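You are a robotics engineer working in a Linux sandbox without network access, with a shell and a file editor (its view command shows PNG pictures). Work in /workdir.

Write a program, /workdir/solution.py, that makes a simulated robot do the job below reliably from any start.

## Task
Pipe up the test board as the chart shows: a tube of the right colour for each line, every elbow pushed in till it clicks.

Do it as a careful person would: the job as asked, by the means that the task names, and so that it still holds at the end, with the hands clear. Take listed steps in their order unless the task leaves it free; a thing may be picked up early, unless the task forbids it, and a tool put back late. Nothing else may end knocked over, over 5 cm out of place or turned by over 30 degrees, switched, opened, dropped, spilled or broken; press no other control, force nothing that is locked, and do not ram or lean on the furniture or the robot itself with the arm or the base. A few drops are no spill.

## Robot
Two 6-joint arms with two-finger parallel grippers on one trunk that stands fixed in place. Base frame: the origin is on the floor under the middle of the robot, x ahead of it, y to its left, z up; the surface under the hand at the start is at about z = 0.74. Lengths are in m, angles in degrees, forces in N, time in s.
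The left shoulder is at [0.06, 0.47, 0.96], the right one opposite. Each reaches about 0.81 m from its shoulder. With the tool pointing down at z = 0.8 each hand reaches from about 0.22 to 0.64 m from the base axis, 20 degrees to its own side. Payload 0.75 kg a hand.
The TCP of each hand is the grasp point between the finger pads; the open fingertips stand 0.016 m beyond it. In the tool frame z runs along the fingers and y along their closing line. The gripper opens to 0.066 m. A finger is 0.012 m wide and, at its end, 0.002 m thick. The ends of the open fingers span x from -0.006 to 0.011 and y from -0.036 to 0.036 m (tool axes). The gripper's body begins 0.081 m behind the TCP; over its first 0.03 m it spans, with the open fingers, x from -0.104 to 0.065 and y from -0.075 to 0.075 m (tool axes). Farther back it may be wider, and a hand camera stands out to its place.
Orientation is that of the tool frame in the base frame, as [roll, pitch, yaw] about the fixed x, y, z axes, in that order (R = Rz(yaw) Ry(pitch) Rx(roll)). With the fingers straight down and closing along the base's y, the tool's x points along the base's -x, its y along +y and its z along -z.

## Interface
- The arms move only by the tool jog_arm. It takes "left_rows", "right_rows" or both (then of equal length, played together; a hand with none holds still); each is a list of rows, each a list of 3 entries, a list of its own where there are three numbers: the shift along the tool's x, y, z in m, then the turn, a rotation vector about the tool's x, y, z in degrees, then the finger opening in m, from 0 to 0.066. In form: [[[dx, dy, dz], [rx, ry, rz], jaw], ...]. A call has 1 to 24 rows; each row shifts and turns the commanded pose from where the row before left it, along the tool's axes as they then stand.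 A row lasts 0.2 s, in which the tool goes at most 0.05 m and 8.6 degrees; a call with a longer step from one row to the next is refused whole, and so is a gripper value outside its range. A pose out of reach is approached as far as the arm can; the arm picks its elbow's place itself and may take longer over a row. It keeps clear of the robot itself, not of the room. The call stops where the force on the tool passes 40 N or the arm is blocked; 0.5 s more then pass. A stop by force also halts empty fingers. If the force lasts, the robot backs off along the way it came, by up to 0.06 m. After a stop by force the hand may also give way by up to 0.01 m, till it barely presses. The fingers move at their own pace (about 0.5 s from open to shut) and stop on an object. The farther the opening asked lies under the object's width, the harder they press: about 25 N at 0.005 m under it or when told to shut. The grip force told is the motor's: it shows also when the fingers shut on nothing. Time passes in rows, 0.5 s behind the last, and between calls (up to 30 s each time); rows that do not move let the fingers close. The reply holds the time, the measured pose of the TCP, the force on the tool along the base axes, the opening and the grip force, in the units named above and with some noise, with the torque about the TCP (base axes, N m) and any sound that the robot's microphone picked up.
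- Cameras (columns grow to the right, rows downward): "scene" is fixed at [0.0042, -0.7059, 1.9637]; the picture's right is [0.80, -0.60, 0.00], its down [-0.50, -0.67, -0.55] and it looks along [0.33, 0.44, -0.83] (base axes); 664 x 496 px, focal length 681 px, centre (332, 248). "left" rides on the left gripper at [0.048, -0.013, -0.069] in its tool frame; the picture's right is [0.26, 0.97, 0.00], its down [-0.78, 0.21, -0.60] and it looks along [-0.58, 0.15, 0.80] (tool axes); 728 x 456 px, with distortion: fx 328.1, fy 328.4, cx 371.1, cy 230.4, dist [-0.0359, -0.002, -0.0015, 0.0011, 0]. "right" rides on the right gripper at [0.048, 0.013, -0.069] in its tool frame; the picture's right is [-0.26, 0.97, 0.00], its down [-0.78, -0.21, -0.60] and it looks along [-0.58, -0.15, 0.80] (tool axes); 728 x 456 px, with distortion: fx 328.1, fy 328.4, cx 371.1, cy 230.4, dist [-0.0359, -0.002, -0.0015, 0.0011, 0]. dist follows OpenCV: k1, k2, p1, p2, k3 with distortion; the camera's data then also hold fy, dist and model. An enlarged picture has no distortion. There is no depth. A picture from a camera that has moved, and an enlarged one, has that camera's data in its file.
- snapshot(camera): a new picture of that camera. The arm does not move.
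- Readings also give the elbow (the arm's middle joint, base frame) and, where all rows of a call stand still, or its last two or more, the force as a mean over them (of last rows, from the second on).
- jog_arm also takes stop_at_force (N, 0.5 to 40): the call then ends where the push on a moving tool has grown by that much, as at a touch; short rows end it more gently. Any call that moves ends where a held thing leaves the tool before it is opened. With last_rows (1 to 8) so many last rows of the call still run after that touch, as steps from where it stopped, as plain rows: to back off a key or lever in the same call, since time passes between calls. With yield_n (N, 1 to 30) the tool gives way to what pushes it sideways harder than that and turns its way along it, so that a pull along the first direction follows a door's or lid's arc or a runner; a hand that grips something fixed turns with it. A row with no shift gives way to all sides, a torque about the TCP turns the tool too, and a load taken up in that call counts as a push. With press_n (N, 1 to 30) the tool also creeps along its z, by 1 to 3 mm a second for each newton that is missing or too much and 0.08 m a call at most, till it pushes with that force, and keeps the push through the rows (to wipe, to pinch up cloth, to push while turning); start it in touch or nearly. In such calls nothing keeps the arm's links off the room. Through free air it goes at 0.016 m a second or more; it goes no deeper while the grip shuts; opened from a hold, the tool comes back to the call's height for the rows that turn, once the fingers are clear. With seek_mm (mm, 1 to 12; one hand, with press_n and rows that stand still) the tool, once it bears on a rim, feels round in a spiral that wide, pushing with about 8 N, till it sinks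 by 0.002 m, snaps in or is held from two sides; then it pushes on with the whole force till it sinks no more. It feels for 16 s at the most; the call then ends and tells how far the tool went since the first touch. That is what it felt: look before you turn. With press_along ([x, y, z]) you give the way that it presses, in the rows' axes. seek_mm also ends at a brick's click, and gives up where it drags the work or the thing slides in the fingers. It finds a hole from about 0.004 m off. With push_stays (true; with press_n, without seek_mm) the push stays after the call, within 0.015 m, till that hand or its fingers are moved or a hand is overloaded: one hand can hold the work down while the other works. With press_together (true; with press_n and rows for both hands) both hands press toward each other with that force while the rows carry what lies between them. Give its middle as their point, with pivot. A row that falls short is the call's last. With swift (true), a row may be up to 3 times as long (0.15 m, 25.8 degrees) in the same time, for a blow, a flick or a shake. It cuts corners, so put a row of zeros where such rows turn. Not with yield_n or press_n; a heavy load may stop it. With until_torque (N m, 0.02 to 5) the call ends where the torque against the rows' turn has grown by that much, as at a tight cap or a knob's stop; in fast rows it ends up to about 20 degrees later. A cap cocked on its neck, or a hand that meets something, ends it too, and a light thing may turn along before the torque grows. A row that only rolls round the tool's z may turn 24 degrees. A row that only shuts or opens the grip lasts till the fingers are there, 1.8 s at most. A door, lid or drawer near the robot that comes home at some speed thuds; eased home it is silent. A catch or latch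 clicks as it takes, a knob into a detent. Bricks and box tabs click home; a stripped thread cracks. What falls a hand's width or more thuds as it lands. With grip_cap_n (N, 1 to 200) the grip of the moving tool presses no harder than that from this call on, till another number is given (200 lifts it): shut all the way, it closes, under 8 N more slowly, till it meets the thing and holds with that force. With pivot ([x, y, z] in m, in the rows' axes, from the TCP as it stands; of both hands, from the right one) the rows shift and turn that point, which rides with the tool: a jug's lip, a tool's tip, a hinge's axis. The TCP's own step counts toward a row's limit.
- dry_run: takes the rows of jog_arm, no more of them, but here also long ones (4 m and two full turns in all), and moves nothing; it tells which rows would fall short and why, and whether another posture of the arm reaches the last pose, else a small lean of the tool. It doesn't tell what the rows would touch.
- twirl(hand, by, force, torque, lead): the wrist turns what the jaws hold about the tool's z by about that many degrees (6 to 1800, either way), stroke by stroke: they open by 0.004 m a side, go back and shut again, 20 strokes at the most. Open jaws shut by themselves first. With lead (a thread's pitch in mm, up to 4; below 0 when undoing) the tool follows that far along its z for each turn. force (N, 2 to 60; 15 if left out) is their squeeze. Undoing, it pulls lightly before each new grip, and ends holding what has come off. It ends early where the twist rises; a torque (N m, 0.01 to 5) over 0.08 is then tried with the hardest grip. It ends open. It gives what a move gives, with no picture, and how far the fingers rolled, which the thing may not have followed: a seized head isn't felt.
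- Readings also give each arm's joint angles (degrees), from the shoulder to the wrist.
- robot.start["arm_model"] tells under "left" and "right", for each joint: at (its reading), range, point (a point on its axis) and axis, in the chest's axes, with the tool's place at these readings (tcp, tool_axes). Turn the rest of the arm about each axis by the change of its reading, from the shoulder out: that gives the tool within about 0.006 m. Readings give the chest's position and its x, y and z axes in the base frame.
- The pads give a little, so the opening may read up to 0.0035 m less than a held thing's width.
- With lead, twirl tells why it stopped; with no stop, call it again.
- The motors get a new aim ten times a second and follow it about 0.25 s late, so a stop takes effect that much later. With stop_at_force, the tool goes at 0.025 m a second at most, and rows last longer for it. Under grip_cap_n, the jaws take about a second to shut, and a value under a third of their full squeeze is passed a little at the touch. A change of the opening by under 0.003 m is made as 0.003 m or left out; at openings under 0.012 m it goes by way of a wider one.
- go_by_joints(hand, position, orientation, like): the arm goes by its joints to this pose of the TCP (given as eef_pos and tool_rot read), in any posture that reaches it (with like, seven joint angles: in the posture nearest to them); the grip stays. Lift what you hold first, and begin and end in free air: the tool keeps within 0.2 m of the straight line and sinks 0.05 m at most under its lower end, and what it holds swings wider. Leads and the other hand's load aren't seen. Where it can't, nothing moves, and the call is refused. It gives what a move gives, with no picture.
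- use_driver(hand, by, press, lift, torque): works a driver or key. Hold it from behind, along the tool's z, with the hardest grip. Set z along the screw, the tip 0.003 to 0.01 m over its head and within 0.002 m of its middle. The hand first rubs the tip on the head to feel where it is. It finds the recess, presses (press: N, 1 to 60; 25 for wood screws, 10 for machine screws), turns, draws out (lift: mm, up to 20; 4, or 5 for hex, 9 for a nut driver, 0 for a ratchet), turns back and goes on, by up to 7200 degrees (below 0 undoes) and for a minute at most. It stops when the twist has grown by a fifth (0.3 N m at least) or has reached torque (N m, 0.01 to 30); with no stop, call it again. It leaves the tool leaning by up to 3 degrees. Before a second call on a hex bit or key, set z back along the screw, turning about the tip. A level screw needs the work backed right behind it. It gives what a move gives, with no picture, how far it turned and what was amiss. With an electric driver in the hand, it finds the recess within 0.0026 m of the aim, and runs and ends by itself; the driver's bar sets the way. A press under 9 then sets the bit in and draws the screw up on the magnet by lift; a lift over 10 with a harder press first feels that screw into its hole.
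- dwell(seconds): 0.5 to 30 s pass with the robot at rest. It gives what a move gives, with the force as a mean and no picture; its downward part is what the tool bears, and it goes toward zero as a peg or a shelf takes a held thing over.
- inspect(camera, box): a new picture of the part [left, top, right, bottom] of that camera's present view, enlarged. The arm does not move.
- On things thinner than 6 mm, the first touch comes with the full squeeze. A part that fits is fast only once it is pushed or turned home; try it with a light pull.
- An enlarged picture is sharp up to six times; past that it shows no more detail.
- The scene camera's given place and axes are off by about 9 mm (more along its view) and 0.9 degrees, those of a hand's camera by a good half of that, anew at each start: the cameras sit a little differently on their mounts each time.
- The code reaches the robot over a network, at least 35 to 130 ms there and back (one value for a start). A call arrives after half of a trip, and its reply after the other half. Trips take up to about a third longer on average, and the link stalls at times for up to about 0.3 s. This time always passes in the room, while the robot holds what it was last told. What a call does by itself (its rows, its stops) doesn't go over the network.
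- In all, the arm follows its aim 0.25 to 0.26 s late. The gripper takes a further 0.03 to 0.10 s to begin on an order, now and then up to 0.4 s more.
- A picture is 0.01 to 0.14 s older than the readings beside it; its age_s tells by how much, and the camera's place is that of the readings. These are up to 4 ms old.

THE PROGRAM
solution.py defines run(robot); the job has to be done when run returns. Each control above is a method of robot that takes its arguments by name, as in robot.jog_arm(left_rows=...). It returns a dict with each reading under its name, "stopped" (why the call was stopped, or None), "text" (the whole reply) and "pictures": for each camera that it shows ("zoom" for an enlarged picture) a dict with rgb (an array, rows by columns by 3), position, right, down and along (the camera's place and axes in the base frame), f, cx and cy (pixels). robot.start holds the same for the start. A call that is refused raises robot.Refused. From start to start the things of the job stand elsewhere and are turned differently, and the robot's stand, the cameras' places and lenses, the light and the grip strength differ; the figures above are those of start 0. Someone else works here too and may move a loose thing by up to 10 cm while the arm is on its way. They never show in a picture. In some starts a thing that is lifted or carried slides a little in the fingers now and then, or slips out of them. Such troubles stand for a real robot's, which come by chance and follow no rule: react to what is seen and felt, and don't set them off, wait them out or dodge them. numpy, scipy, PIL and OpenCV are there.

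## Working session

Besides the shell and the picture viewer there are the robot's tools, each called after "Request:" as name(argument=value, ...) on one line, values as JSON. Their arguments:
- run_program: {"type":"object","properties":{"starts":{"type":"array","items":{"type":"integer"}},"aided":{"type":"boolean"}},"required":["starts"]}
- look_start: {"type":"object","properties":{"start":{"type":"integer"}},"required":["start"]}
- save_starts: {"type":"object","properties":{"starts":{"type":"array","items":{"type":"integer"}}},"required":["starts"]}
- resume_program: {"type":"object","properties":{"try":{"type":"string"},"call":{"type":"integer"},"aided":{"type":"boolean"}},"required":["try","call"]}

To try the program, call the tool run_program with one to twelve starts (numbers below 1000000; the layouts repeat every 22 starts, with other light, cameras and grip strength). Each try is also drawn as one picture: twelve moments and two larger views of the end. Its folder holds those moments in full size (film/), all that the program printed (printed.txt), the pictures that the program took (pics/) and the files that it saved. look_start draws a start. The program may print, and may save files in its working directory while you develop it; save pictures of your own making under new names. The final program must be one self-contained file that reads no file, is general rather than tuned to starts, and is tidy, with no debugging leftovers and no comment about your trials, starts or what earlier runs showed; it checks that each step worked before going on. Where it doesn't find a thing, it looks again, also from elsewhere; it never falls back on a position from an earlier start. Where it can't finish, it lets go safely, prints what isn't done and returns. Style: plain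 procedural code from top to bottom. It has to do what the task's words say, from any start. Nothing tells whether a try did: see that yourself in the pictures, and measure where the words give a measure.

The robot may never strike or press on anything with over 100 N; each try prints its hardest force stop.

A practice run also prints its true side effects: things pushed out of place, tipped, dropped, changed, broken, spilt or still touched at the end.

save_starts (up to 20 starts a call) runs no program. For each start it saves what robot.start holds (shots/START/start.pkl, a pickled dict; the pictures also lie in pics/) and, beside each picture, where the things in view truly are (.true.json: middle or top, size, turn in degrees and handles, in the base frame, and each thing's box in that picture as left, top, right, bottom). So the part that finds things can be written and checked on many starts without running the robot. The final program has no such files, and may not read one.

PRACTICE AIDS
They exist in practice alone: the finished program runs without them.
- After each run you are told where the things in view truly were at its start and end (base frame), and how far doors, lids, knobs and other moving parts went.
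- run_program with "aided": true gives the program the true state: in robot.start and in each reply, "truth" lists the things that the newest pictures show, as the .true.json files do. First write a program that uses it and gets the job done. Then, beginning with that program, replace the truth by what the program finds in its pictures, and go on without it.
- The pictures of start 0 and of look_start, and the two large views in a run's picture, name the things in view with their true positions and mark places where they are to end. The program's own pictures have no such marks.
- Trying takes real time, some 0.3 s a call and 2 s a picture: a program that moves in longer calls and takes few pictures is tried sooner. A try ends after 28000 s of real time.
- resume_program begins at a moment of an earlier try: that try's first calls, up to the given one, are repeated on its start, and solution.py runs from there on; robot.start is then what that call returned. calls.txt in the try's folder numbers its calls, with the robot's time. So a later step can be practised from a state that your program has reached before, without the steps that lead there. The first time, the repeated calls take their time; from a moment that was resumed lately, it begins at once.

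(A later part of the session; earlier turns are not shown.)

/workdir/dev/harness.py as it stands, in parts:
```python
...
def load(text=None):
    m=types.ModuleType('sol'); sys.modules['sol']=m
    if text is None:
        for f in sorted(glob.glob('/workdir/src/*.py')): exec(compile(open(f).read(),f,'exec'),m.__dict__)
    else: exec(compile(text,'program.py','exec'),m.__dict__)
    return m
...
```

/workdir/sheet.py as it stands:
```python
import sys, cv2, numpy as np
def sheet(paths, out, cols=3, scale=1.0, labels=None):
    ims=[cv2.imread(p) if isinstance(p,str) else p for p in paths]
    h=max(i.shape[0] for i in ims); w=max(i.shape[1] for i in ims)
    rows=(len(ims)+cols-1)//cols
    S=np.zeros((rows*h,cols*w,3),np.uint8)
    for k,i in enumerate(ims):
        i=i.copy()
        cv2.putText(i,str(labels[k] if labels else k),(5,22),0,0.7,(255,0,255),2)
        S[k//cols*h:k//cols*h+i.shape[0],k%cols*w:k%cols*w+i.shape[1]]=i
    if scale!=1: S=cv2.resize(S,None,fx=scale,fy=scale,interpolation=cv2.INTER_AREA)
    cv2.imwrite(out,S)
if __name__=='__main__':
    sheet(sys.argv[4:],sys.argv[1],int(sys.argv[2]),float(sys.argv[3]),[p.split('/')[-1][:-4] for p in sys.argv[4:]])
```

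View /workdir/tmp/a.png

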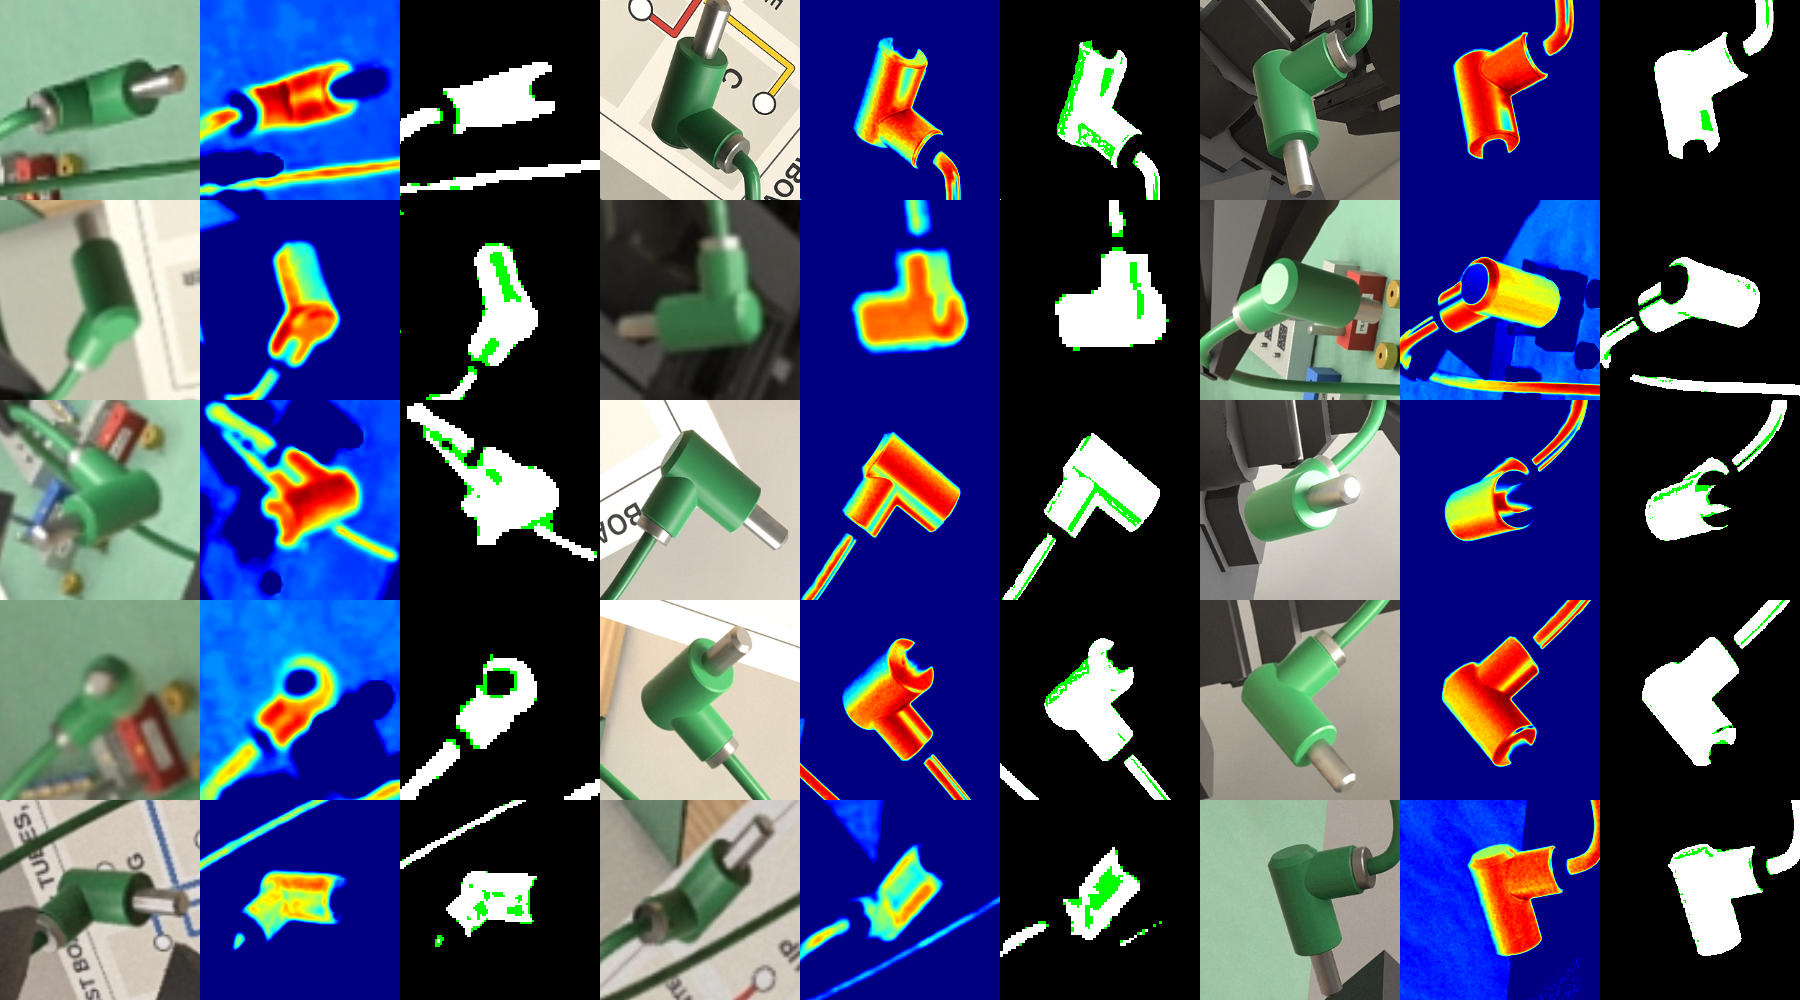

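```bash
cd /workdir; grep -H -i -E "held thing|pop|thud|slipped" runs/*/log.txt | cut -c1-260 | tail -30; ls runs/034_start6 | grep -v -E "^(n|v|cp)[0-9]"; sed -n '/^\[82[0-9] /,/^\[866 /p' runs/034_start6/log.txt | cut -c1-330 | head -40
```

```text
runs/019_start3/log.txt:[170 199s]    reply: {'heard': 'thud'}
runs/030_start2/log.txt:[208 327s]    reply: {'heard': 'pop'}
runs/030_start2/log.txt:[474 739s]    reply: {'stopped': 'stopped in row 12 (right hand): the held thing left the tool; the commanded pose is now the measured one', 'stopped in row 12 (right hand)': 'the held thing left the tool; the commanded pose is now the 
runs/030_start2/log.txt:[474 739s] SETBACK the arm was stopped: stopped in row 12 (right hand): the held thing left the tool; the commanded pose is now the measured one
runs/030_start2/log.txt:[474 739s] SETBACK the tube slipped out of the right hand
runs/034_start6/log.txt:[844 1327s] SETBACK the tube slipped out of the right hand
runs/034_start6/log.txt:[850 1338s]    reply: {'stopped': 'stopped in row 3 (left hand): the held thing left the tool; the commanded pose is now the measured one', 'heard': 'thud', 'stopped in row 3 (left hand)': 'the held thing left the tool; the commanded po
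runs/034_start6/log.txt:[850 1338s] SETBACK stopped in row 3 (left hand): the held thing left the tool; the commanded pose is now the measured one
runs/034_start6/log.txt:[850 1338s] SETBACK the tube slipped out of the left hand
calls.txt
end.pkl
film
film.png
log.txt
pics
printed.txt
program.py
rec.pkl
solution.py
[821 1295s] ring left []
[822 1295s] ring right [[ 0.6186 -0.1859  0.    ]]
[822 1295s] refit 0.669 shift [ 0.7179 -0.422   1.0636] turn [-0.0118  1.9416  4.6318]
[824 1297s] above [0. 0. 0.] [ 1.0613 -0.7121  3.0864]
[825 1298s] press [ 1.0613 -0.7121  0.    ] [-0. -0. -3.] tip [-0.2582 -1.1621 -1.0254] [-6.9, -8.1, 4.1]
[826 1300s] press [ 0.      0.     -1.0254] [ 0.   0.  -4.5] tip [-0.1152 -0.9505 -1.0411] [2.0, 0.8, 8.3]
[827 1302s] press [-3.3158 -0.5063 -1.0411] [-1.4858  0.2062 -4.5   ] tip [-3.4461 -3.7164 -1.0319] [12.4, 15.6, -2.3]
[828 1304s] press [ 0.7281 -0.1378 -1.0319] [ 1.1388  0.9763 -4.5   ] tip [-2.5207 -0.8573 -1.0509] [-10.0, -11.8, 7.8]
[829 1305s] press [-0.8883  2.1994 -1.0509] [ 0.7066  1.3231 -4.5   ] tip [ 0.1031  1.1652 -1.8285] [-9.8, -14.7, 4.8]
[830 1306s] press [-1.0192 -0.2216 -1.8285] [-0.9437 -1.166  -4.5   ] tip [-0.9834 -0.5281 -1.7095] [13.7, 18.2, -2.3]
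[834 1312s] above [-1.0419  5.9088  0.    ] [-0.2982  4.8253  2.3775]
[835 1312s] press [-0.2982  4.8253  0.    ] [-0. -0. -3.] tip [-1.1241  4.7001  0.1727] [-3.4, -2.7, 4.7]
[836 1314s] press [ 0.2326 -0.9726  0.    ] [ 0.3489 -1.4589 -4.5   ] tip [-1.0494 -1.3482 -1.9506] [13.1, 19.0, -4.4]
[837 1316s] press [ 0.2074  1.8244 -1.9506] [ 0.5525  1.3945 -4.5   ] tip [-0.4993 -0.4011 -3.4418] [-4.9, -7.7, 6.1]
[838 1318s] press [-0.4993 -0.4011 -3.4418] [-0. -0. -6.] tip [-0.8554 -1.1323 -6.0205] [1.7, 3.1, 3.2]
[839 1320s] press [-0.4993 -0.4011 -6.0205] [ -0.  -0. -10.] tip [-0.9272 -0.9381 -7.6173] [-0.6, 0.2, 11.7]
[840 1321s] press [-0.4993 -0.4011 -7.6173] [ -0.  -0. -13.] tip [-0.7801 -0.4987 -7.9309] [2.3, 3.4, 17.7]
[841 1323s] press [-0.4993 -0.4011 -7.9309] [ -0.  -0. -16.] tip [-0.7646 -0.5087 -8.0065] [1.2, 2.6, 18.6]
[842 1324s] press [-0.4993 -0.4011 -8.0065] [ -0.  -0. -20.] tip [-0.682  -0.9198 -8.1272] [4.0, 4.3, 22.8]
[843 1326s] press [-0.4993 -0.4011 -8.1272] [ -0.  -0. -24.] tip [ -2.4862  -3.4699 -15.8855] [-2.1, -3.6, 21.2]
[844 1327s]    reply: {'stopped': 'stopped in row 5 (right hand): the force on the tool passed its limit at 43 N (the readings are from after the stop); the commanded pose is now the measured one', 'stopped in row 5 (right hand)': 'the force on the tool passed its limit at 43 N (the readings are from after the stop); the command
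[844 1327s] SETBACK stopped in row 5 (right hand): the force on the tool passed its limit at 43 N (the readings are from after the stop); the commanded pose is now the measured one
[844 1327s] == step {'left': 'stem', 'right': 'body'}  6
[844 1327s] SETBACK the tube slipped out of the right hand
[844 1327s] == step {'left': 'stem', 'right': None}  6
[848 1331s] refit 0.8322 shift [-0.0873 -1.1374  2.3596] turn [-0.8039  0.8804  0.0414]
[848 1331s] arranged 394 1 1.0968 taker z [ 0.0695  0.8839 -0.4625] holder z [ 0.2932 -0.7922 -0.5352]
[850 1338s]    reply: {'stopped': 'stopped in row 3 (left hand): the held thing left the tool; the commanded pose is now the measured one', 'heard': 'thud', 'stopped in row 3 (left hand)': 'the held thing left the tool; the commanded pose is now the measured one'}
[850 1338s] SETBACK stopped in row 3 (left hand): the held thing left the tool; the commanded pose is now the measured one
[850 1338s] == step {'left': 'stem', 'right': None}  6
[850 1338s] SETBACK the tube slipped out of the left hand
[850 1338s] == step {'left': None, 'right': None}  6
[850 1338s] == step {'left': None, 'right': None}  6
[866 1361s] tubes right yellow:-10 green:-6 blue:5
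```

```bash
cd /workdir; sed -n '/^\[9[2-9][0-9] /,/^\[94[4-9] /p' runs/034_start7/log.txt | cut -c1-400 | head -20; echo; grep -E "^\[(1[23][0-9]) " runs/034_start5/log.txt | cut -c1-400; echo; grep -E "^\[(10[2-5][0-9]) " runs/034_start6/log.txt | cut -c1-250 | head -30
```

```text
[923 1466s] refit 0.6872 shift [-0.3982  0.1474  0.0197] turn [ 0.272  -1.9551 -0.0595]
[925 1468s] ring left []
[926 1468s] ring right []
[926 1468s] refit 0.756 shift [-0.2358 -0.0578 -0.4505] turn [ 0.1306  0.2877 -1.554 ]
[929 1472s] above [0. 0. 0.] [ 0.3192 -1.3995  1.445 ]
[930 1473s] press [ 0.3192 -1.3995  0.    ] [-0. -0. -3.] tip [-1.0716  0.3539  0.969 ] [-5.3, -5.1, 6.5]
[931 1474s] press [0. 0. 0.] [ 0.  -0.  -4.5] tip [-0.8647  0.1117 -0.4244] [-5.6, -6.2, 6.7]
[932 1476s] press [-1.8004 -1.7156 -0.4244] [-0.6837 -1.3351 -4.5   ] tip [-2.3958 -1.5669 -0.9481] [10.3, 11.5, -5.6]
[933 1478s] press [ 1.0633  1.1753 -0.9481] [ 1.1754  0.9318 -4.5   ] tip [ 0.3865  1.6266 -1.4621] [-10.1, -11.9, 4.7]
[934 1480s] press [ 1.0511 -2.4153 -1.4621] [ 0.2434 -1.4801 -4.5   ] tip [-0.0083 -0.3894 -2.265 ] [11.0, 12.7, -5.8]
[935 1482s] press [-0.0083 -0.3894 -2.265 ] [-0. -0. -6.] tip [ 0.1557  0.0158 -2.3608] [-0.4, -2.2, 5.0]
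[936 1483s] press [-0.0083 -0.3894 -2.3608] [ -0.  -0. -10.] tip [ 0.2539 -0.2434 -4.5615] [5.0, 4.9, 6.9]
[937 1485s] press [-0.0083 -0.3894 -4.5615] [ -0.  -0. -13.] tip [-0.9491 -0.3406 -8.0693] [2.3, 0.2, 9.0]
[938 1487s] press [-0.0083 -0.3894 -8.0693] [ -0.  -0. -16.] tip [ -0.5852  -0.2808 -10.0478] [-1.7, -1.3, 16.4]
[939 1488s] press [ -0.0083  -0.3894 -10.0478] [ -0.  -0. -20.] tip [ -0.6484  -0.3769 -11.0645] [0.3, 0.7, 19.6]
[940 1490s] press [ -0.0083  -0.3894 -11.0645] [ -0.  -0. -24.] tip [ -0.6118  -0.0619 -11.7274] [-2.5, -2.2, 26.5]
[941 1491s] press [ -0.0083  -0.3894 -11.7274] [ -0.  -0. -28.] tip [ -0.4838  -0.2608 -12.5548] [3.0, 1.4, 27.7]
[942 1496s] press [ -0.4838  -0.2608 -12.5548] [0. 0. 0.] tip [ -0.6564   0.0692 -11.4653] [-0.7, -0.7, -3.1]
[943 1498s]    reply: {'stopped': 'stopped in row 6 (right hand): the force on the tool passed its limit at 40 N (the readings are from after the stop); the commanded pose is now the measured one', 'stopped in row 6 (right hand)': 'the force on the tool passed its limit at 40 N (the readings are from after the stop); the commanded pose is now the measured one'}
[943 1498s] SETBACK stopped in row 6 (right hand): the force on the tool passed its limit at 40 N (the readings are from after the stop); the commanded pose is now the measured one

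[124 226s] offset 0.0025 0.0017
[127 229s] down [-0.0018 -0.0014 -0.0013] False 0.2748
[131 237s]    reply: {'stopped': 'stopped in row 8 (left hand): the force on the tool passed its limit at 44 N (the readings are from after the stop); the commanded pose is now the measured one', 'stopped in row 8 (left hand)': 'the force on the tool passed its limit at 44 N (the readings are from after the stop); the commanded pose is now the measured one'}
[131 237s] SETBACK stopped in row 8 (left hand): the force on the tool passed its limit at 44 N (the readings are from after the stop); the commanded pose is now the measured one
[131 237s] == step {'left': None, 'right': None}  0
[131 237s] == step {'left': None, 'right': None}  0

[1022 1624s] settled 0.0012
[1023 1625s] opening 0.0046
[1023 1625s] == step {'left': 'body', 'right': 'stem'}  6
[1027 1632s] refit 0.7887 shift [ 0.286   0.2291 -2.077 ] turn [ 0.1169 -0.0134 -1.8877]
[1029 1634s] ring left []
[1030 1634s] ring right [[ 0.5881 -0.2079  0.    ]]
[1030 1634s] refit 0.7609 shift [-0.5097  0.2807  0.3927] turn [-0.5049  1.0552 -3.3852]
[1032 1638s]    reply: {'heard': 'snap'}
[1035 1642s]    reply: {'stopped': 'stopped in row 3 (left hand): the force on the tool passed its limit at 40 N (the readings are from after the stop); the commanded pose is now the measured one', 'stopped in row 3 (left hand)': 'the force on the to
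[1035 1642s] SETBACK stopped in row 3 (left hand): the force on the tool passed its limit at 40 N (the readings are from after the stop); the commanded pose is now the measured one
[1035 1642s] == step {'left': 'body', 'right': 'stem'}  6
[1039 1650s] refit 0.8175 shift [-0.0049  0.2105 -5.2173] turn [-0.2891  4.2071 -8.7842]
[1041 1652s] ring left []
[1042 1652s] ring right []
[1042 1652s] refit 0.6496 shift [ 0.3488  0.0731 -0.3508] turn [-0.2602 -1.9822 -9.3672]
[1047 1659s]    reply: {'stopped': 'stopped in row 3 (left hand): the force on the tool passed its limit at 42 N (the readings are from after the stop); the commanded pose is now the measured one', 'stopped in row 3 (left hand)': 'the force on the to
[1047 1659s] SETBACK stopped in row 3 (left hand): the force on the tool passed its limit at 42 N (the readings are from after the stop); the commanded pose is now the measured one
[1047 1659s] == step {'left': 'body', 'right': 'stem'}  6
[1051 1666s] refit 0.7932 shift [ 1.2118  1.0241 -6.9094] turn [  3.4948 -12.6168  -6.0636]
[1053 1668s] ring left []
[1054 1668s] ring right []
[1054 1668s] refit 0.9194 shift [-0.028   1.1364 -0.8293] turn [ 3.0132 -0.6567 -7.4478]
[1058 1674s]    reply: {'stopped': 'stopped in row 4 (left hand): the force on the tool passed its limit at 40 N (the readings are from after the stop); the commanded pose is now the measured one', 'stopped in row 4 (left hand)': 'the force on the to
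[1058 1674s] SETBACK stopped in row 4 (left hand): the force on the tool passed its limit at 40 N (the readings are from after the stop); the commanded pose is now the measured one
[1058 1674s] == step {'left': 'body', 'right': 'stem'}  6
[1058 1674s] SETBACK no way was found to port 2
[1058 1674s] == step {'left': 'body', 'right': 'stem'}  6
[1058 1674s] SETBACK no way was found to port 2
[1058 1674s] == step {'left': 'body', 'right': 'stem'}  6
[1058 1674s] SETBACK no way was found to port 2
```

```bash
cd /workdir; awk -F'[[ ]' '$2>=943 && $2<=1003' runs/034_start7/log.txt | cut -c1-200 | head -50; cat > tmp/t.py <<'E'
import pickle,numpy as np
np.set_printoptions(precision=4,suppress=True,linewidth=200)
def recs(d):
    f=open(d+'/rec.pkl','rb')
    while True:
        try: yield pickle.load(f)
        except EOFError: return
for d,a,b in(('runs/034_start7',935,944),('runs/034_start6',838,845)):
  for r in recs(d):
    if a<=r['n']<=b:
        R=r['r']; print(r['n'],R['t'],R['right_eef_pos'],R['right_tool_rot'],R['right_ft_force'],R['right_moment'],R['right_opening'],R['right_grasp_force'],len(r['kw']['right_rows']),R.get('heard'))
E
dev/py tmp/t.py; ls runs/034_start6/n08[1-5]* runs/034_start7/n09[2-6]*
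```

```text
[943 1498s]    reply: {'stopped': 'stopped in row 6 (right hand): the force on the tool passed its limit at 40 N (the readings are from after the stop); the commanded pose is now the measured one', 's
[943 1498s] SETBACK stopped in row 6 (right hand): the force on the tool passed its limit at 40 N (the readings are from after the stop); the commanded pose is now the measured one
[943 1498s] == step {'left': 'stem', 'right': 'body'}  6
[946 1499s] refit 0.6232 shift [ 2.6612 -0.2139  3.1746] turn [  1.09     9.7071 -11.1571]
[948 1501s] ring left [[-0.8939  1.9889  0.    ]]
[949 1501s] ring right []
[949 1501s] refit 0.8091 shift [ 0.183  -0.1086 -0.018 ] turn [  1.3554  -0.1465 -11.7148]
[951 1504s] above [0. 0. 0.] [-0.5216 -0.2617  2.0902]
[952 1505s] press [-0.5216 -0.2617  0.    ] [-0. -0. -3.] tip [-1.0878 -0.683  -0.8163] [-5.9, -6.2, 4.0]
[953 1506s] press [ 0.      0.     -0.8163] [ 0.   0.  -4.5] tip [-0.4434  0.0919 -1.4372] [-6.1, -5.7, 4.2]
[954 1508s] press [-0.0044 -1.5636 -1.4372] [ 0.3845 -1.4499 -4.5   ] tip [-0.4051  0.1311 -1.5147] [10.1, 11.6, -0.4]
[955 1509s] press [-0.2191 -2.3907 -1.5147] [ 0.1103 -1.4959 -4.5   ] tip [-0.4901  0.1152 -1.61  ] [12.5, 14.1, -4.6]
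[956 1511s] press [-0.0346 -0.953  -1.61  ] [ 0.5883 -1.3798 -4.5   ] tip [-1.1629 -0.4314 -0.93  ] [-4.4, -3.9, 4.1]
[957 1512s] press [ 1.6576  1.8698 -0.93  ] [ 1.1622  0.9483 -4.5   ] tip [-0.1631  0.5458 -2.8261] [-6.2, -5.9, 6.0]
[958 1514s] press [-0.1631  0.5458 -2.8261] [-0. -0. -6.] tip [-0.5424  0.59   -3.9053] [14.9, 14.9, -3.9]
[959 1516s] press [-0.1631  0.5458 -3.9053] [ -0.  -0. -10.] tip [-0.4024  0.5289 -7.1508] [3.3, 3.5, 8.7]
[960 1518s] press [-0.1631  0.5458 -7.1508] [ -0.  -0. -13.] tip [-0.1634  0.3878 -8.6904] [-4.5, -6.4, 13.3]
[961 1519s] press [-0.1631  0.5458 -8.6904] [ -0.  -0. -16.] tip [  0.0361   0.6931 -10.4124] [5.0, 6.6, 19.9]
[962 1521s] press [ -0.1631   0.5458 -10.4124] [ -0.  -0. -20.] tip [ -0.0191   0.6058 -11.7157] [4.1, 3.1, 21.1]
[963 1522s]    reply: {'heard': 'snap'}
[963 1522s] press [ -0.1631   0.5458 -11.7157] [ -0.  -0. -24.] tip [  0.1951   0.6286 -11.8252] [-5.8, -6.1, 27.0]
[964 1526s] press [  0.1951   0.6286 -11.8252] [0. 0. 0.] tip [ -0.42     0.8108 -10.3227] [-0.6, -1.3, -4.8]
[966 1529s] == step {'left': 'stem', 'right': None} anchor 7
[970 1534s] refit 0.8606 shift [-0.1044  0.1378 -0.1774] turn [  0.6039  -1.8076 -13.1538]
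[970 1534s] arranged 4981 0 0.5252 taker z [ 0.0086  0.17   -0.9854] holder z [-0.0576 -0.9354 -0.3489]
[973 1538s] refit 0.832 shift [-0.6283  0.0218  0.1292] turn [-0.3672  0.7688  1.6501]
[975 1540s] refit 0.8588 shift [ 1.6948 -0.0182  0.6502] turn [0.3803 0.0721 0.4045]
[975 1540s] last 0.8588 along 1.78 across 0.3564 body
[979 1545s] settled 0.0021
[980 1546s] opening 0.0115
[982 1548s] == step {'left': None, 'right': 'body'} anchor 7
[985 1550s] refit 0.7305 shift [-0.6663 -0.3874 -1.9585] turn [-0.6799  0.502  -1.1332]
[987 1552s] ring left [[-0.5834 -1.9349  0.    ]]
[988 1552s] ring right [[0.6597 0.0845 0.    ]]
[988 1552s] refit 0.7874 shift [ 0.4681 -0.1896  0.5838] turn [-1.3509 -0.8903  1.3604]
[993 1558s] above [0. 0. 0.] [1.5897 1.1756 5.5408]
[994 1559s] press [1.5897 1.1756 0.    ] [-0. -0. -3.] tip [ 0.9495  0.0871 -0.9662] [-7.3, -7.8, 4.9]
[995 1561s] press [ 0.      0.     -0.9662] [-0.  -0.  -4.5] tip [ 0.0255 -0.2846 -3.5646] [6.0, 8.0, 4.1]
[996 1562s] press [ 0.0255 -0.2846 -3.5646] [-0. -0. -6.] tip [ 0.1233 -0.2851 -3.569 ] [-1.7, -2.5, 5.6]
[997 1563s] press [ 0.0255 -0.2846 -3.569 ] [ -0.  -0. -10.] tip [-0.0164 -0.1936 -5.7808] [0.0, -1.5, 7.2]
[998 1564s] press [ 0.0255 -0.2846 -5.7808] [ -0.  -0. -13.] tip [ 0.1958 -0.3619 -8.17  ] [-0.2, 0.6, 13.1]
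[999 1566s]    reply: {'heard': 'snap'}
[999 1566s] press [ 0.0255 -0.2846 -8.17  ] [ -0.  -0. -16.] tip [  0.0159  -0.2832 -12.4987] [0.8, 0.9, 11.0]
[1000 1568s] press [  0.0159  -0.2832 -12.4987] [0. 0. 0.] tip [ -0.0277  -0.1319 -12.4091] [4.2, 5.1, 0.2]
[1002 1571s] == step {'left': None, 'right': None}  8
[1002 1571s] == step {'left': None, 'right': None}  8
935 1481.7 [0.4975, -0.1002, 0.8063] [177.4, 30.6, -179.5] [-0.4, -2.2, 5.0] [0.05, -0.05, 0.05] 0.0115 32.9 7 None
936 1483.3 [0.4976, -0.1004, 0.8041] [177.5, 30.6, -179.4] [5.0, 4.9, 6.9] [-0.12, 0.07, -0.16] 0.0115 32.3 5 None
937 1484.8 [0.4965, -0.1004, 0.8006] [177.7, 30.4, -179.2] [2.3, 0.2, 9.0] [0.0, -0.11, -0.05] 0.0115 33.0 5 None
938 1486.6 [0.4967, -0.1003, 0.7986] [177.8, 30.6, -179.2] [-1.7, -1.3, 16.4] [0.04, -0.2, 0.06] 0.0115 32.6 6 None
939 1488.1 [0.4967, -0.1004, 0.7976] [177.8, 30.5, -179.0] [0.3, 0.7, 19.6] [-0.21, -0.09, -0.1] 0.0115 32.6 5 None
940 1489.7 [0.4966, -0.1, 0.7969] [178.0, 30.7, -178.7] [-2.5, -2.2, 26.5] [-0.29, -0.03, -0.06] 0.0115 32.5 5 None
941 1491.1 [0.4968, -0.1003, 0.7961] [177.8, 30.6, -178.8] [3.0, 1.4, 27.7] [-0.02, -0.08, -0.03] 0.0115 32.9 4 None
942 1495.6 [0.4967, -0.0999, 0.7972] [177.9, 30.5, -178.9] [-0.7, -0.7, -3.1] [0.04, -0.02, 0.16] 0.0115 32.9 20 None
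943 1497.5 [0.4956, -0.1005, 0.7984] [177.8, 29.6, -179.3] [-4.3, -5.7, -2.6] [0.1, -0.04, 0.08] 0.0115 32.9 6 None
944 1499.3 [0.4942, -0.0996, 0.8481] [178.2, 31.1, 171.6] [1.9, 1.7, -8.3] [0.1, -0.15, 0.2] 0.0117 32.9 6 None
838 1317.8 [0.4377, 0.0711, 0.8051] [-178.9, 33.9, -118.0] [1.7, 3.1, 3.2] [0.45, -0.26, -0.05] 0.0116 31.3 5 None
839 1319.6 [0.4378, 0.0713, 0.8035] [-179.2, 33.8, -118.2] [-0.6, 0.2, 11.7] [-0.08, -0.06, 0.05] 0.0116 31.2 6 None
840 1321.1 [0.4379, 0.0717, 0.8032] [-179.2, 33.9, -118.4] [2.3, 3.4, 17.7] [-0.35, 0.07, 0.04] 0.0116 30.9 5 None
841 1322.7 [0.4379, 0.0716, 0.8031] [-179.2, 34.0, -118.1] [1.2, 2.6, 18.6] [-0.1, 0.0, 0.07] 0.0116 30.5 5 None
842 1324.2 [0.4379, 0.0713, 0.803] [-179.0, 33.9, -118.2] [4.0, 4.3, 22.8] [0.07, 0.09, -0.02] 0.0116 30.6 5 None
843 1325.8 [0.4364, 0.0692, 0.7953] [-179.0, 33.1, -117.8] [-2.1, -3.6, 21.2] [0.37, -0.47, -0.14] 0.0116 30.6 5 None
844 1327.3 [0.4353, 0.065, 0.7887] [-179.5, 31.9, -118.5] [-0.9, -1.1, 4.3] [0.07, -0.21, 0.03] 0.0 21.8 7 None
845 1328.5 [0.4353, 0.0652, 0.7889] [-179.7, 31.9, -118.7] [-5.9, -6.1, 0.3] [-0.08, -0.05, 0.04] 0.0309 0.1 2 None
runs/034_start6/n0810_refit.jpg
runs/034_start6/n0819_refit.jpg
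runs/034_start6/n0822_refit.jpg
runs/034_start6/n0848_refit.jpg
runs/034_start7/n0923_refit.jpg
runs/034_start7/n0926_refit.jpg
runs/034_start7/n0946_refit.jpg
runs/034_start7/n0949_refit.jpg
```

```bash
cd /workdir; cat > tmp/t.py <<'E'
import re,glob,collections
c=collections.Counter()
for d in sorted(glob.glob('runs/034_*')):
    L=[l for l in open(d+'/log.txt') if ' press ' in l or 'snap' in l or 'above' in l]
    out=[]
    for i,l in enumerate(L):
        if 'snap' in l and i+1<len(L) and ' press ' in L[i+1]:
            g=lambda l:[[float(x) for x in re.split(r'[ ,]+',s.strip())] for s in re.findall(r'\[([^\[\]s]*)\]',l)]
            a,b=g(L[i-1]),g(L[i+1]); e=g(L[i+2])
            out.append(f'{-b[1][2]:.0f}N({a[2][2]:.1f}>{e[2][2]:.1f})'); c[-b[1][2]]+=1
    print(d[-7:],' '.join(out))
print(sorted(c.items()))
E
dev/py tmp/t.py; python3 dev/sheet.py tmp/a.png 2 1 runs/034_start6/n0822_refit.jpg runs/034_start6/n0848_refit.jpg runs/034_start7/n0926_refit.jpg runs/034_start7/n0946_refit.jpg runs/034_start6/n1030_refit.jpg runs/034_start6/n1042_refit.jpg
```

```text
_start0 13N(-8.5>-13.6) 13N(-9.0>-13.4) 16N(-9.9>-13.5) 16N(-9.6>-13.2) 13N(-9.4>-12.9) 10N(-6.9>-13.2) 16N(-10.9>-14.3) 13N(-9.1>-13.4) 13N(-9.7>-13.4) 16N(-9.6>-13.3) 10N(-7.5>-13.3) 16N(-10.6>-14.7)
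_start1 16N(-9.7>-13.3) 16N(-9.2>-13.4) 16N(-8.2>-13.4) 16N(-8.3>-13.4)
start13 16N(-9.2>-13.4) 13N(-8.1>-13.3) 16N(-8.8>-12.7) 16N(-9.3>-13.3) 13N(-8.0>-13.8) 16N(-8.9>-13.5)
_start2 16N(-9.1>-13.3) 20N(-9.6>-12.9) 16N(-6.6>-13.0) 16N(-9.0>-13.1) 16N(-9.5>-13.6) 28N(-10.1>-14.0) 13N(-7.7>-12.8)
_start3 13N(-7.4>-13.5) 16N(-9.4>-13.3)
_start4 16N(-9.3>-13.6) 13N(-8.3>-13.5) 13N(-8.9>-13.4) 13N(-9.5>-13.7)
_start5 
_start6 13N(-8.5>-13.2) 13N(-7.6>-13.3) 13N(-8.1>-12.8) 13N(-8.5>-14.3) 16N(-9.0>-12.8) 13N(-8.9>-13.2)
_start7 16N(-8.1>-12.8) 16N(-8.9>-13.1) 16N(-8.5>-12.7) 20N(-9.3>-13.1) 24N(-11.9>-13.3) 16N(-8.1>-13.3) 24N(-11.7>-10.3) 16N(-8.2>-12.4)
_start8 13N(-8.4>-13.1) 16N(-9.2>-13.1)
[(10.0, 2), (13.0, 18), (16.0, 26), (20.0, 2), (24.0, 2), (28.0, 1)]
python3.13: can't open file '/workdir/dev/sheet.py': [Errno 2] No such file or directory
```

View /workdir/tmp/a.png

```text
The path /workdir/tmp/a.png does not exist. Please provide a valid path.
```

```bash
cd /workdir; python3 sheet.py tmp/a.png 2 1 runs/034_start6/n0822_refit.jpg runs/034_start6/n0848_refit.jpg runs/034_start7/n0926_refit.jpg runs/034_start7/n0946_refit.jpg runs/034_start6/n1030_refit.jpg runs/034_start6/n1042_refit.jpg
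```

```text
(no output)
```

View /workdir/tmp/a.png

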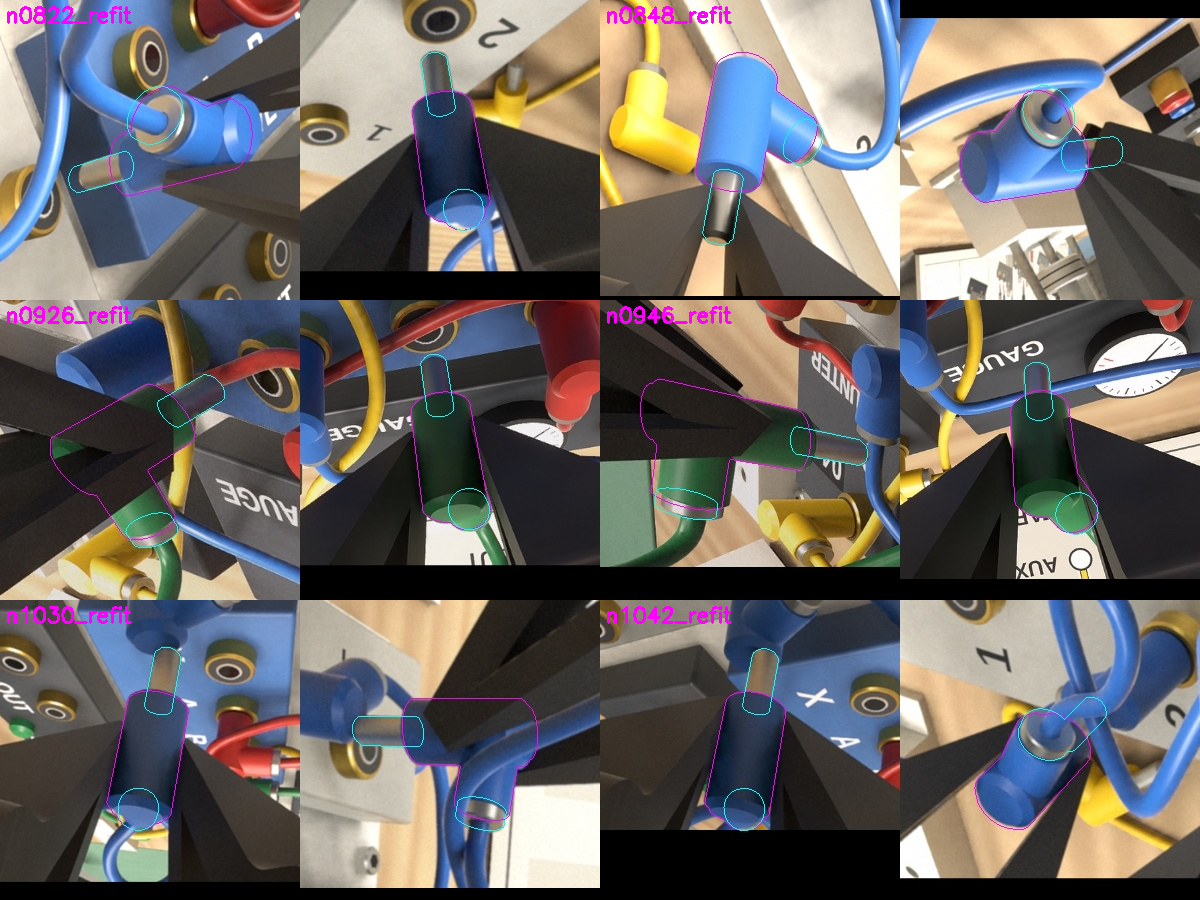

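```bash
cd /workdir; ls runs/034_start5/pics | head -50 | tr '\n' ' '; ls runs/034_start5/pics | wc -l; sed -n '119,133p' runs/034_start5/calls.txt | cut -c1-150; ls shots | tr '\n' ' '; ls shots/5; python3 -c "
import json;d=json.load(open('shots/5/pics/000_scene.true.json'));print(json.dumps(d)[:2500])"
```

```text
000_left.json 000_left.png 000_right.json 000_right.png 000_scene.json 000_scene.png 004_left.json 004_left.png 006_left.json 006_left.png 009_left.json 009_left.png 011_left.json 011_left.png 014_left.json 014_left.png 016_left.json 016_left.png 019_left.json 019_left.png 021_left.json 021_left.png 024_left.json 024_left.png 026_left.json 026_left.png 032_right.json 032_right.png 034_right.json 034_right.png 037_right.json 037_right.png 039_right.json 039_right.png 042_right.json 042_right.png 044_right.json 044_right.png 047_right.json 047_right.png 050_right.json 050_right.png 052_right.json 052_right.png 055_right.json 055_right.png 060_right.json 060_right.png 062_right.json 062_right.png 306
119 212.4 s snapshot
120 218.7 s jog_arm
121 219.8 s jog_arm
122 224.6 s jog_arm
123 225.8 s jog_arm
124 225.8 s inspect
125 226.6 s jog_arm
126 227.4 s jog_arm
127 229.0 s jog_arm
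128 230.1 s jog_arm
129 231.9 s jog_arm
130 235.1 s jog_arm
131 237.1 s jog_arm
132 240.1 s jog_arm
133 241.5 s jog_arm
0 1 10 11 12 13 14 15 16 17 18 19 2 3 4 5 6 7 8 9 pics
start.pkl
{"time_s": 0.0, "things": [{"name": "blue air tube", "centre": [0.334, 0.198, 0.746], "corners": [[0.264, 0.199, 0.745], [0.287, 0.156, 0.749], [0.409, 0.253, 0.748], [0.398, 0.262, 0.746]], "top_z": 0.75, "box": [274, 377, 410, 425]}, {"name": "blue elbow", "centre": [0.255, 0.213, 0.746], "size": [0.013, 0.026, 0.037], "yaw": -99.0, "tilt": 90, "foot_top_z": [0.739, 0.753], "box": [394, 406, 426, 429]}, {"name": "blue elbow", "centre": [0.424, 0.248, 0.747], "size": [0.013, 0.026, 0.037], "yaw": -62.0, "tilt": 90, "foot_top_z": [0.74, 0.754], "box": [249, 398, 280, 417]}, {"name": "blue air tube", "centre": [0.525, -0.388, 0.75], "corners": [[0.426, -0.368, 0.75], [0.426, -0.368, 0.75], [0.576, -0.396, 0.747], [0.607, -0.342, 0.747]], "top_z": 0.758, "box": [290, 191, 378, 212]}, {"name": "blue elbow", "centre": [0.41, -0.374, 0.749], "size": [0.013, 0.026, 0.037], "yaw": -75.0, "tilt": 56, "foot_top_z": [0.729, 0.77], "box": [378, 204, 396, 213]}, {"name": "blue elbow", "centre": [0.604, -0.326, 0.747], "size": [0.013, 0.026, 0.037], "yaw": 58.0, "tilt": 90, "foot_top_z": [0.74, 0.753], "box": [278, 203, 291, 214]}, {"name": "blue air tube", "centre": [0.437, 0.339, 0.759], "corners": [[0.364, 0.311, 0.745], [0.362, 0.288, 0.745], [0.505, 0.336, 0.748], [0.5, 0.353, 0.768]], "top_z": 0.777, "box": [157, 439, 306, 466]}, {"name": "blue elbow", "centre": [0.375, 0.277, 0.746], "size": [0.013, 0.026, 0.037], "yaw": 96.0, "tilt": 90, "foot_top_z": [0.739, 0.753], "box": [281, 424, 315, 447]}, {"name": "blue elbow", "centre": [0.487, 0.303, 0.746], "size": [0.013, 0.026, 0.037], "yaw": 43.0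, "tilt": 90, "foot_top_z": [0.739, 0.753], "box": [186, 416, 211, 444]}, {"name": "yellow air tube", "centre": [0.366, 0.142, 0.743], "corners": [[0.266, 0.097, 0.748], [0.266, 0.097, 0.748], [0.468, 0.181, 0.745], [0.468, 0.186, 0.745]], "top_z": 0.749, "box": [250, 357, 420, 375]}, {"name": "yellow elbow", "centre": [0.277, 0.114, 0.748], "size": [0.013, 0.026, 0.037], "yaw": 152.0, "tilt": 75, "foot_top_z": [0.735, 0.762], "box": [397, 351, 418, 377]}, {"name": "yellow elbow", "centre": [0.481, 0.169, 0.746], "size": [0.013, 0.026, 0.037], "yaw": 93.0, "tilt": 90, "foot_top_z": [0.739, 0.753], "box": [235, 354, 263, 372]}, {"name": "yellow air tube", "centre": [0.434, -0.375, 0.746], "corners": [[0.351, -0.376, 0.745], [0.518, -0.4, 0.746], [0.523, -0.378, 0.745], [0.359, -0.346, 0.749]], "top_z": 0.753, "box": [335, 199, 418, 220]}, {"name": "yellow elbow", "centre": 
```

```bash
cd /workdir; cat > tmp/t.py <<'E'
import json,glob
for s in range(20):
    seen={}
    for f in glob.glob(f'shots/{s}/pics/*.true.json'):
        for t in json.load(open(f))['things']:
            if 'elbow' in t['name'] and (t['tilt']<50 or t['tilt']>130 or t['centre'][2]>0.757): seen[str(t['centre'])]=(t['name'],t['centre'],t['tilt'])
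    print(s,list(seen.values()))
print(set(t['name'] for f in glob.glob('shots/*/pics/*.true.json') for t in json.load(open(f))['things']))
E
dev/py tmp/t.py; ls runs/034_start5/pics | grep -E "^1[0-4].*png" | tr '\n' ' '; cd runs/034_start5/pics; python3 ../../../sheet.py /workdir/tmp/a.png 2 1 $(ls 1[0-4]*png | sed -n '7,12p')
```

```text
0 []
1 [('blue elbow', [0.388, 0.217, 0.754], 39)]
2 []
3 []
4 []
5 []
6 [('blue elbow', [0.631, -0.285, 0.76], 142)]
7 [('yellow elbow', [0.616, -0.395, 0.765], 2)]
8 [('blue elbow', [0.49, -0.299, 0.755], 135)]
9 []
10 []
11 [('blue elbow', [0.636, -0.29, 0.756], 133)]
12 [('blue elbow', [0.298, -0.277, 0.757], 143)]
13 []
14 [('blue elbow', [0.36, -0.25, 0.765], 0)]
15 [('yellow elbow', [0.566, -0.345, 0.765], 3)]
16 []
17 []
18 []
19 [('blue elbow', [0.36, 0.27, 0.765], 3), ('blue elbow', [0.616, 0.27, 0.765], 3)]
{'yellow elbow', 'blue elbow', 'red air tube', 'yellow air tube', 'blue air tube'}
104_right.png 106_right.png 109_right.png 111_right.png 115_right.png 117_right.png 119_right.png 121_right.png 124_right.png 126_right.png 132_left.png 134_left.png 137_left.png 139_left.png 141_left.png 143_left.png 146_left.png 
```

View /workdir/tmp/a.png

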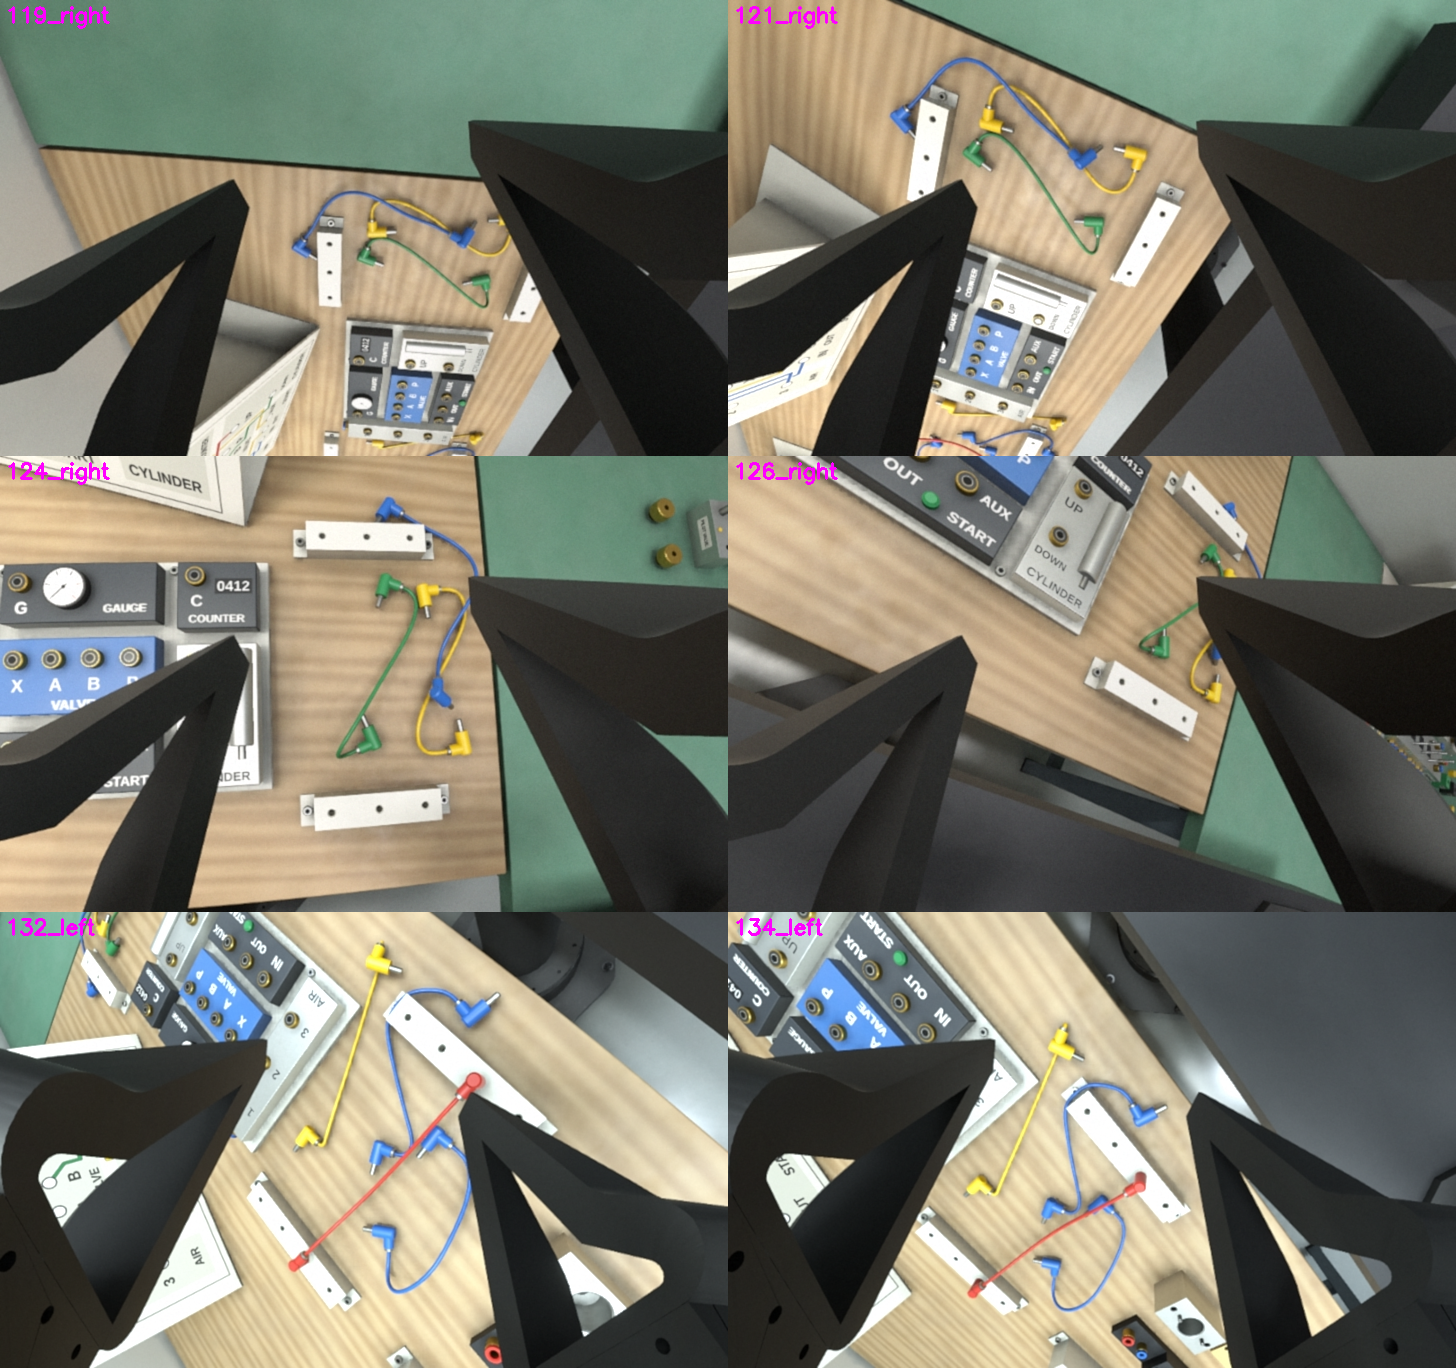

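```bash
cd /workdir; cat > tmp/t.py <<'E'
import harness,pickle,numpy as np,glob
m=harness.load()
print(glob.glob('runs/025_start5/*')[:12])
d=pickle.load(open('tmp/tubes5.pkl','rb')); print(type(d), d.keys() if isinstance(d,dict) else [type(x) for x in d])
E
dev/py tmp/t.py; ls -la runs/025_start5 | head; grep -l "tubes" dev/*.py
```

```text
['runs/025_start5/end.pkl', 'runs/025_start5/log.txt', 'runs/025_start5/film', 'runs/025_start5/calls.txt', 'runs/025_start5/views.pkl', 'runs/025_start5/solution.py', 'runs/025_start5/rec.pkl', 'runs/025_start5/calib.pkl', 'runs/025_start5/printed.txt', 'runs/025_start5/pics', 'runs/025_start5/film.png']
<class 'dict'> dict_keys(['left', 'right'])
total 24956
drwxr-xr-x  4 agent agent     4096 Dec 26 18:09 .
drwxr-xr-x 73 agent agent     4096 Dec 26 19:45 ..
-rw-r--r--  1 agent agent  1999325 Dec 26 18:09 calib.pkl
-rw-r--r--  1 agent agent     1656 Jan  1  1970 calls.txt
-rw-r--r--  1 agent agent  1999326 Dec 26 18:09 end.pkl
drwxr-xr-x  2 agent agent     4096 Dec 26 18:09 film
-rw-r--r--  1 agent agent  1481910 Jan  1  1970 film.png
-rw-r--r--  1 agent agent       61 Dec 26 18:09 log.txt
drwxr-xr-x  2 agent agent     4096 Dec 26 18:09 pics
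dev/kin.py
dev/sum.py
dev/tr.py
dev/tr2.py
```

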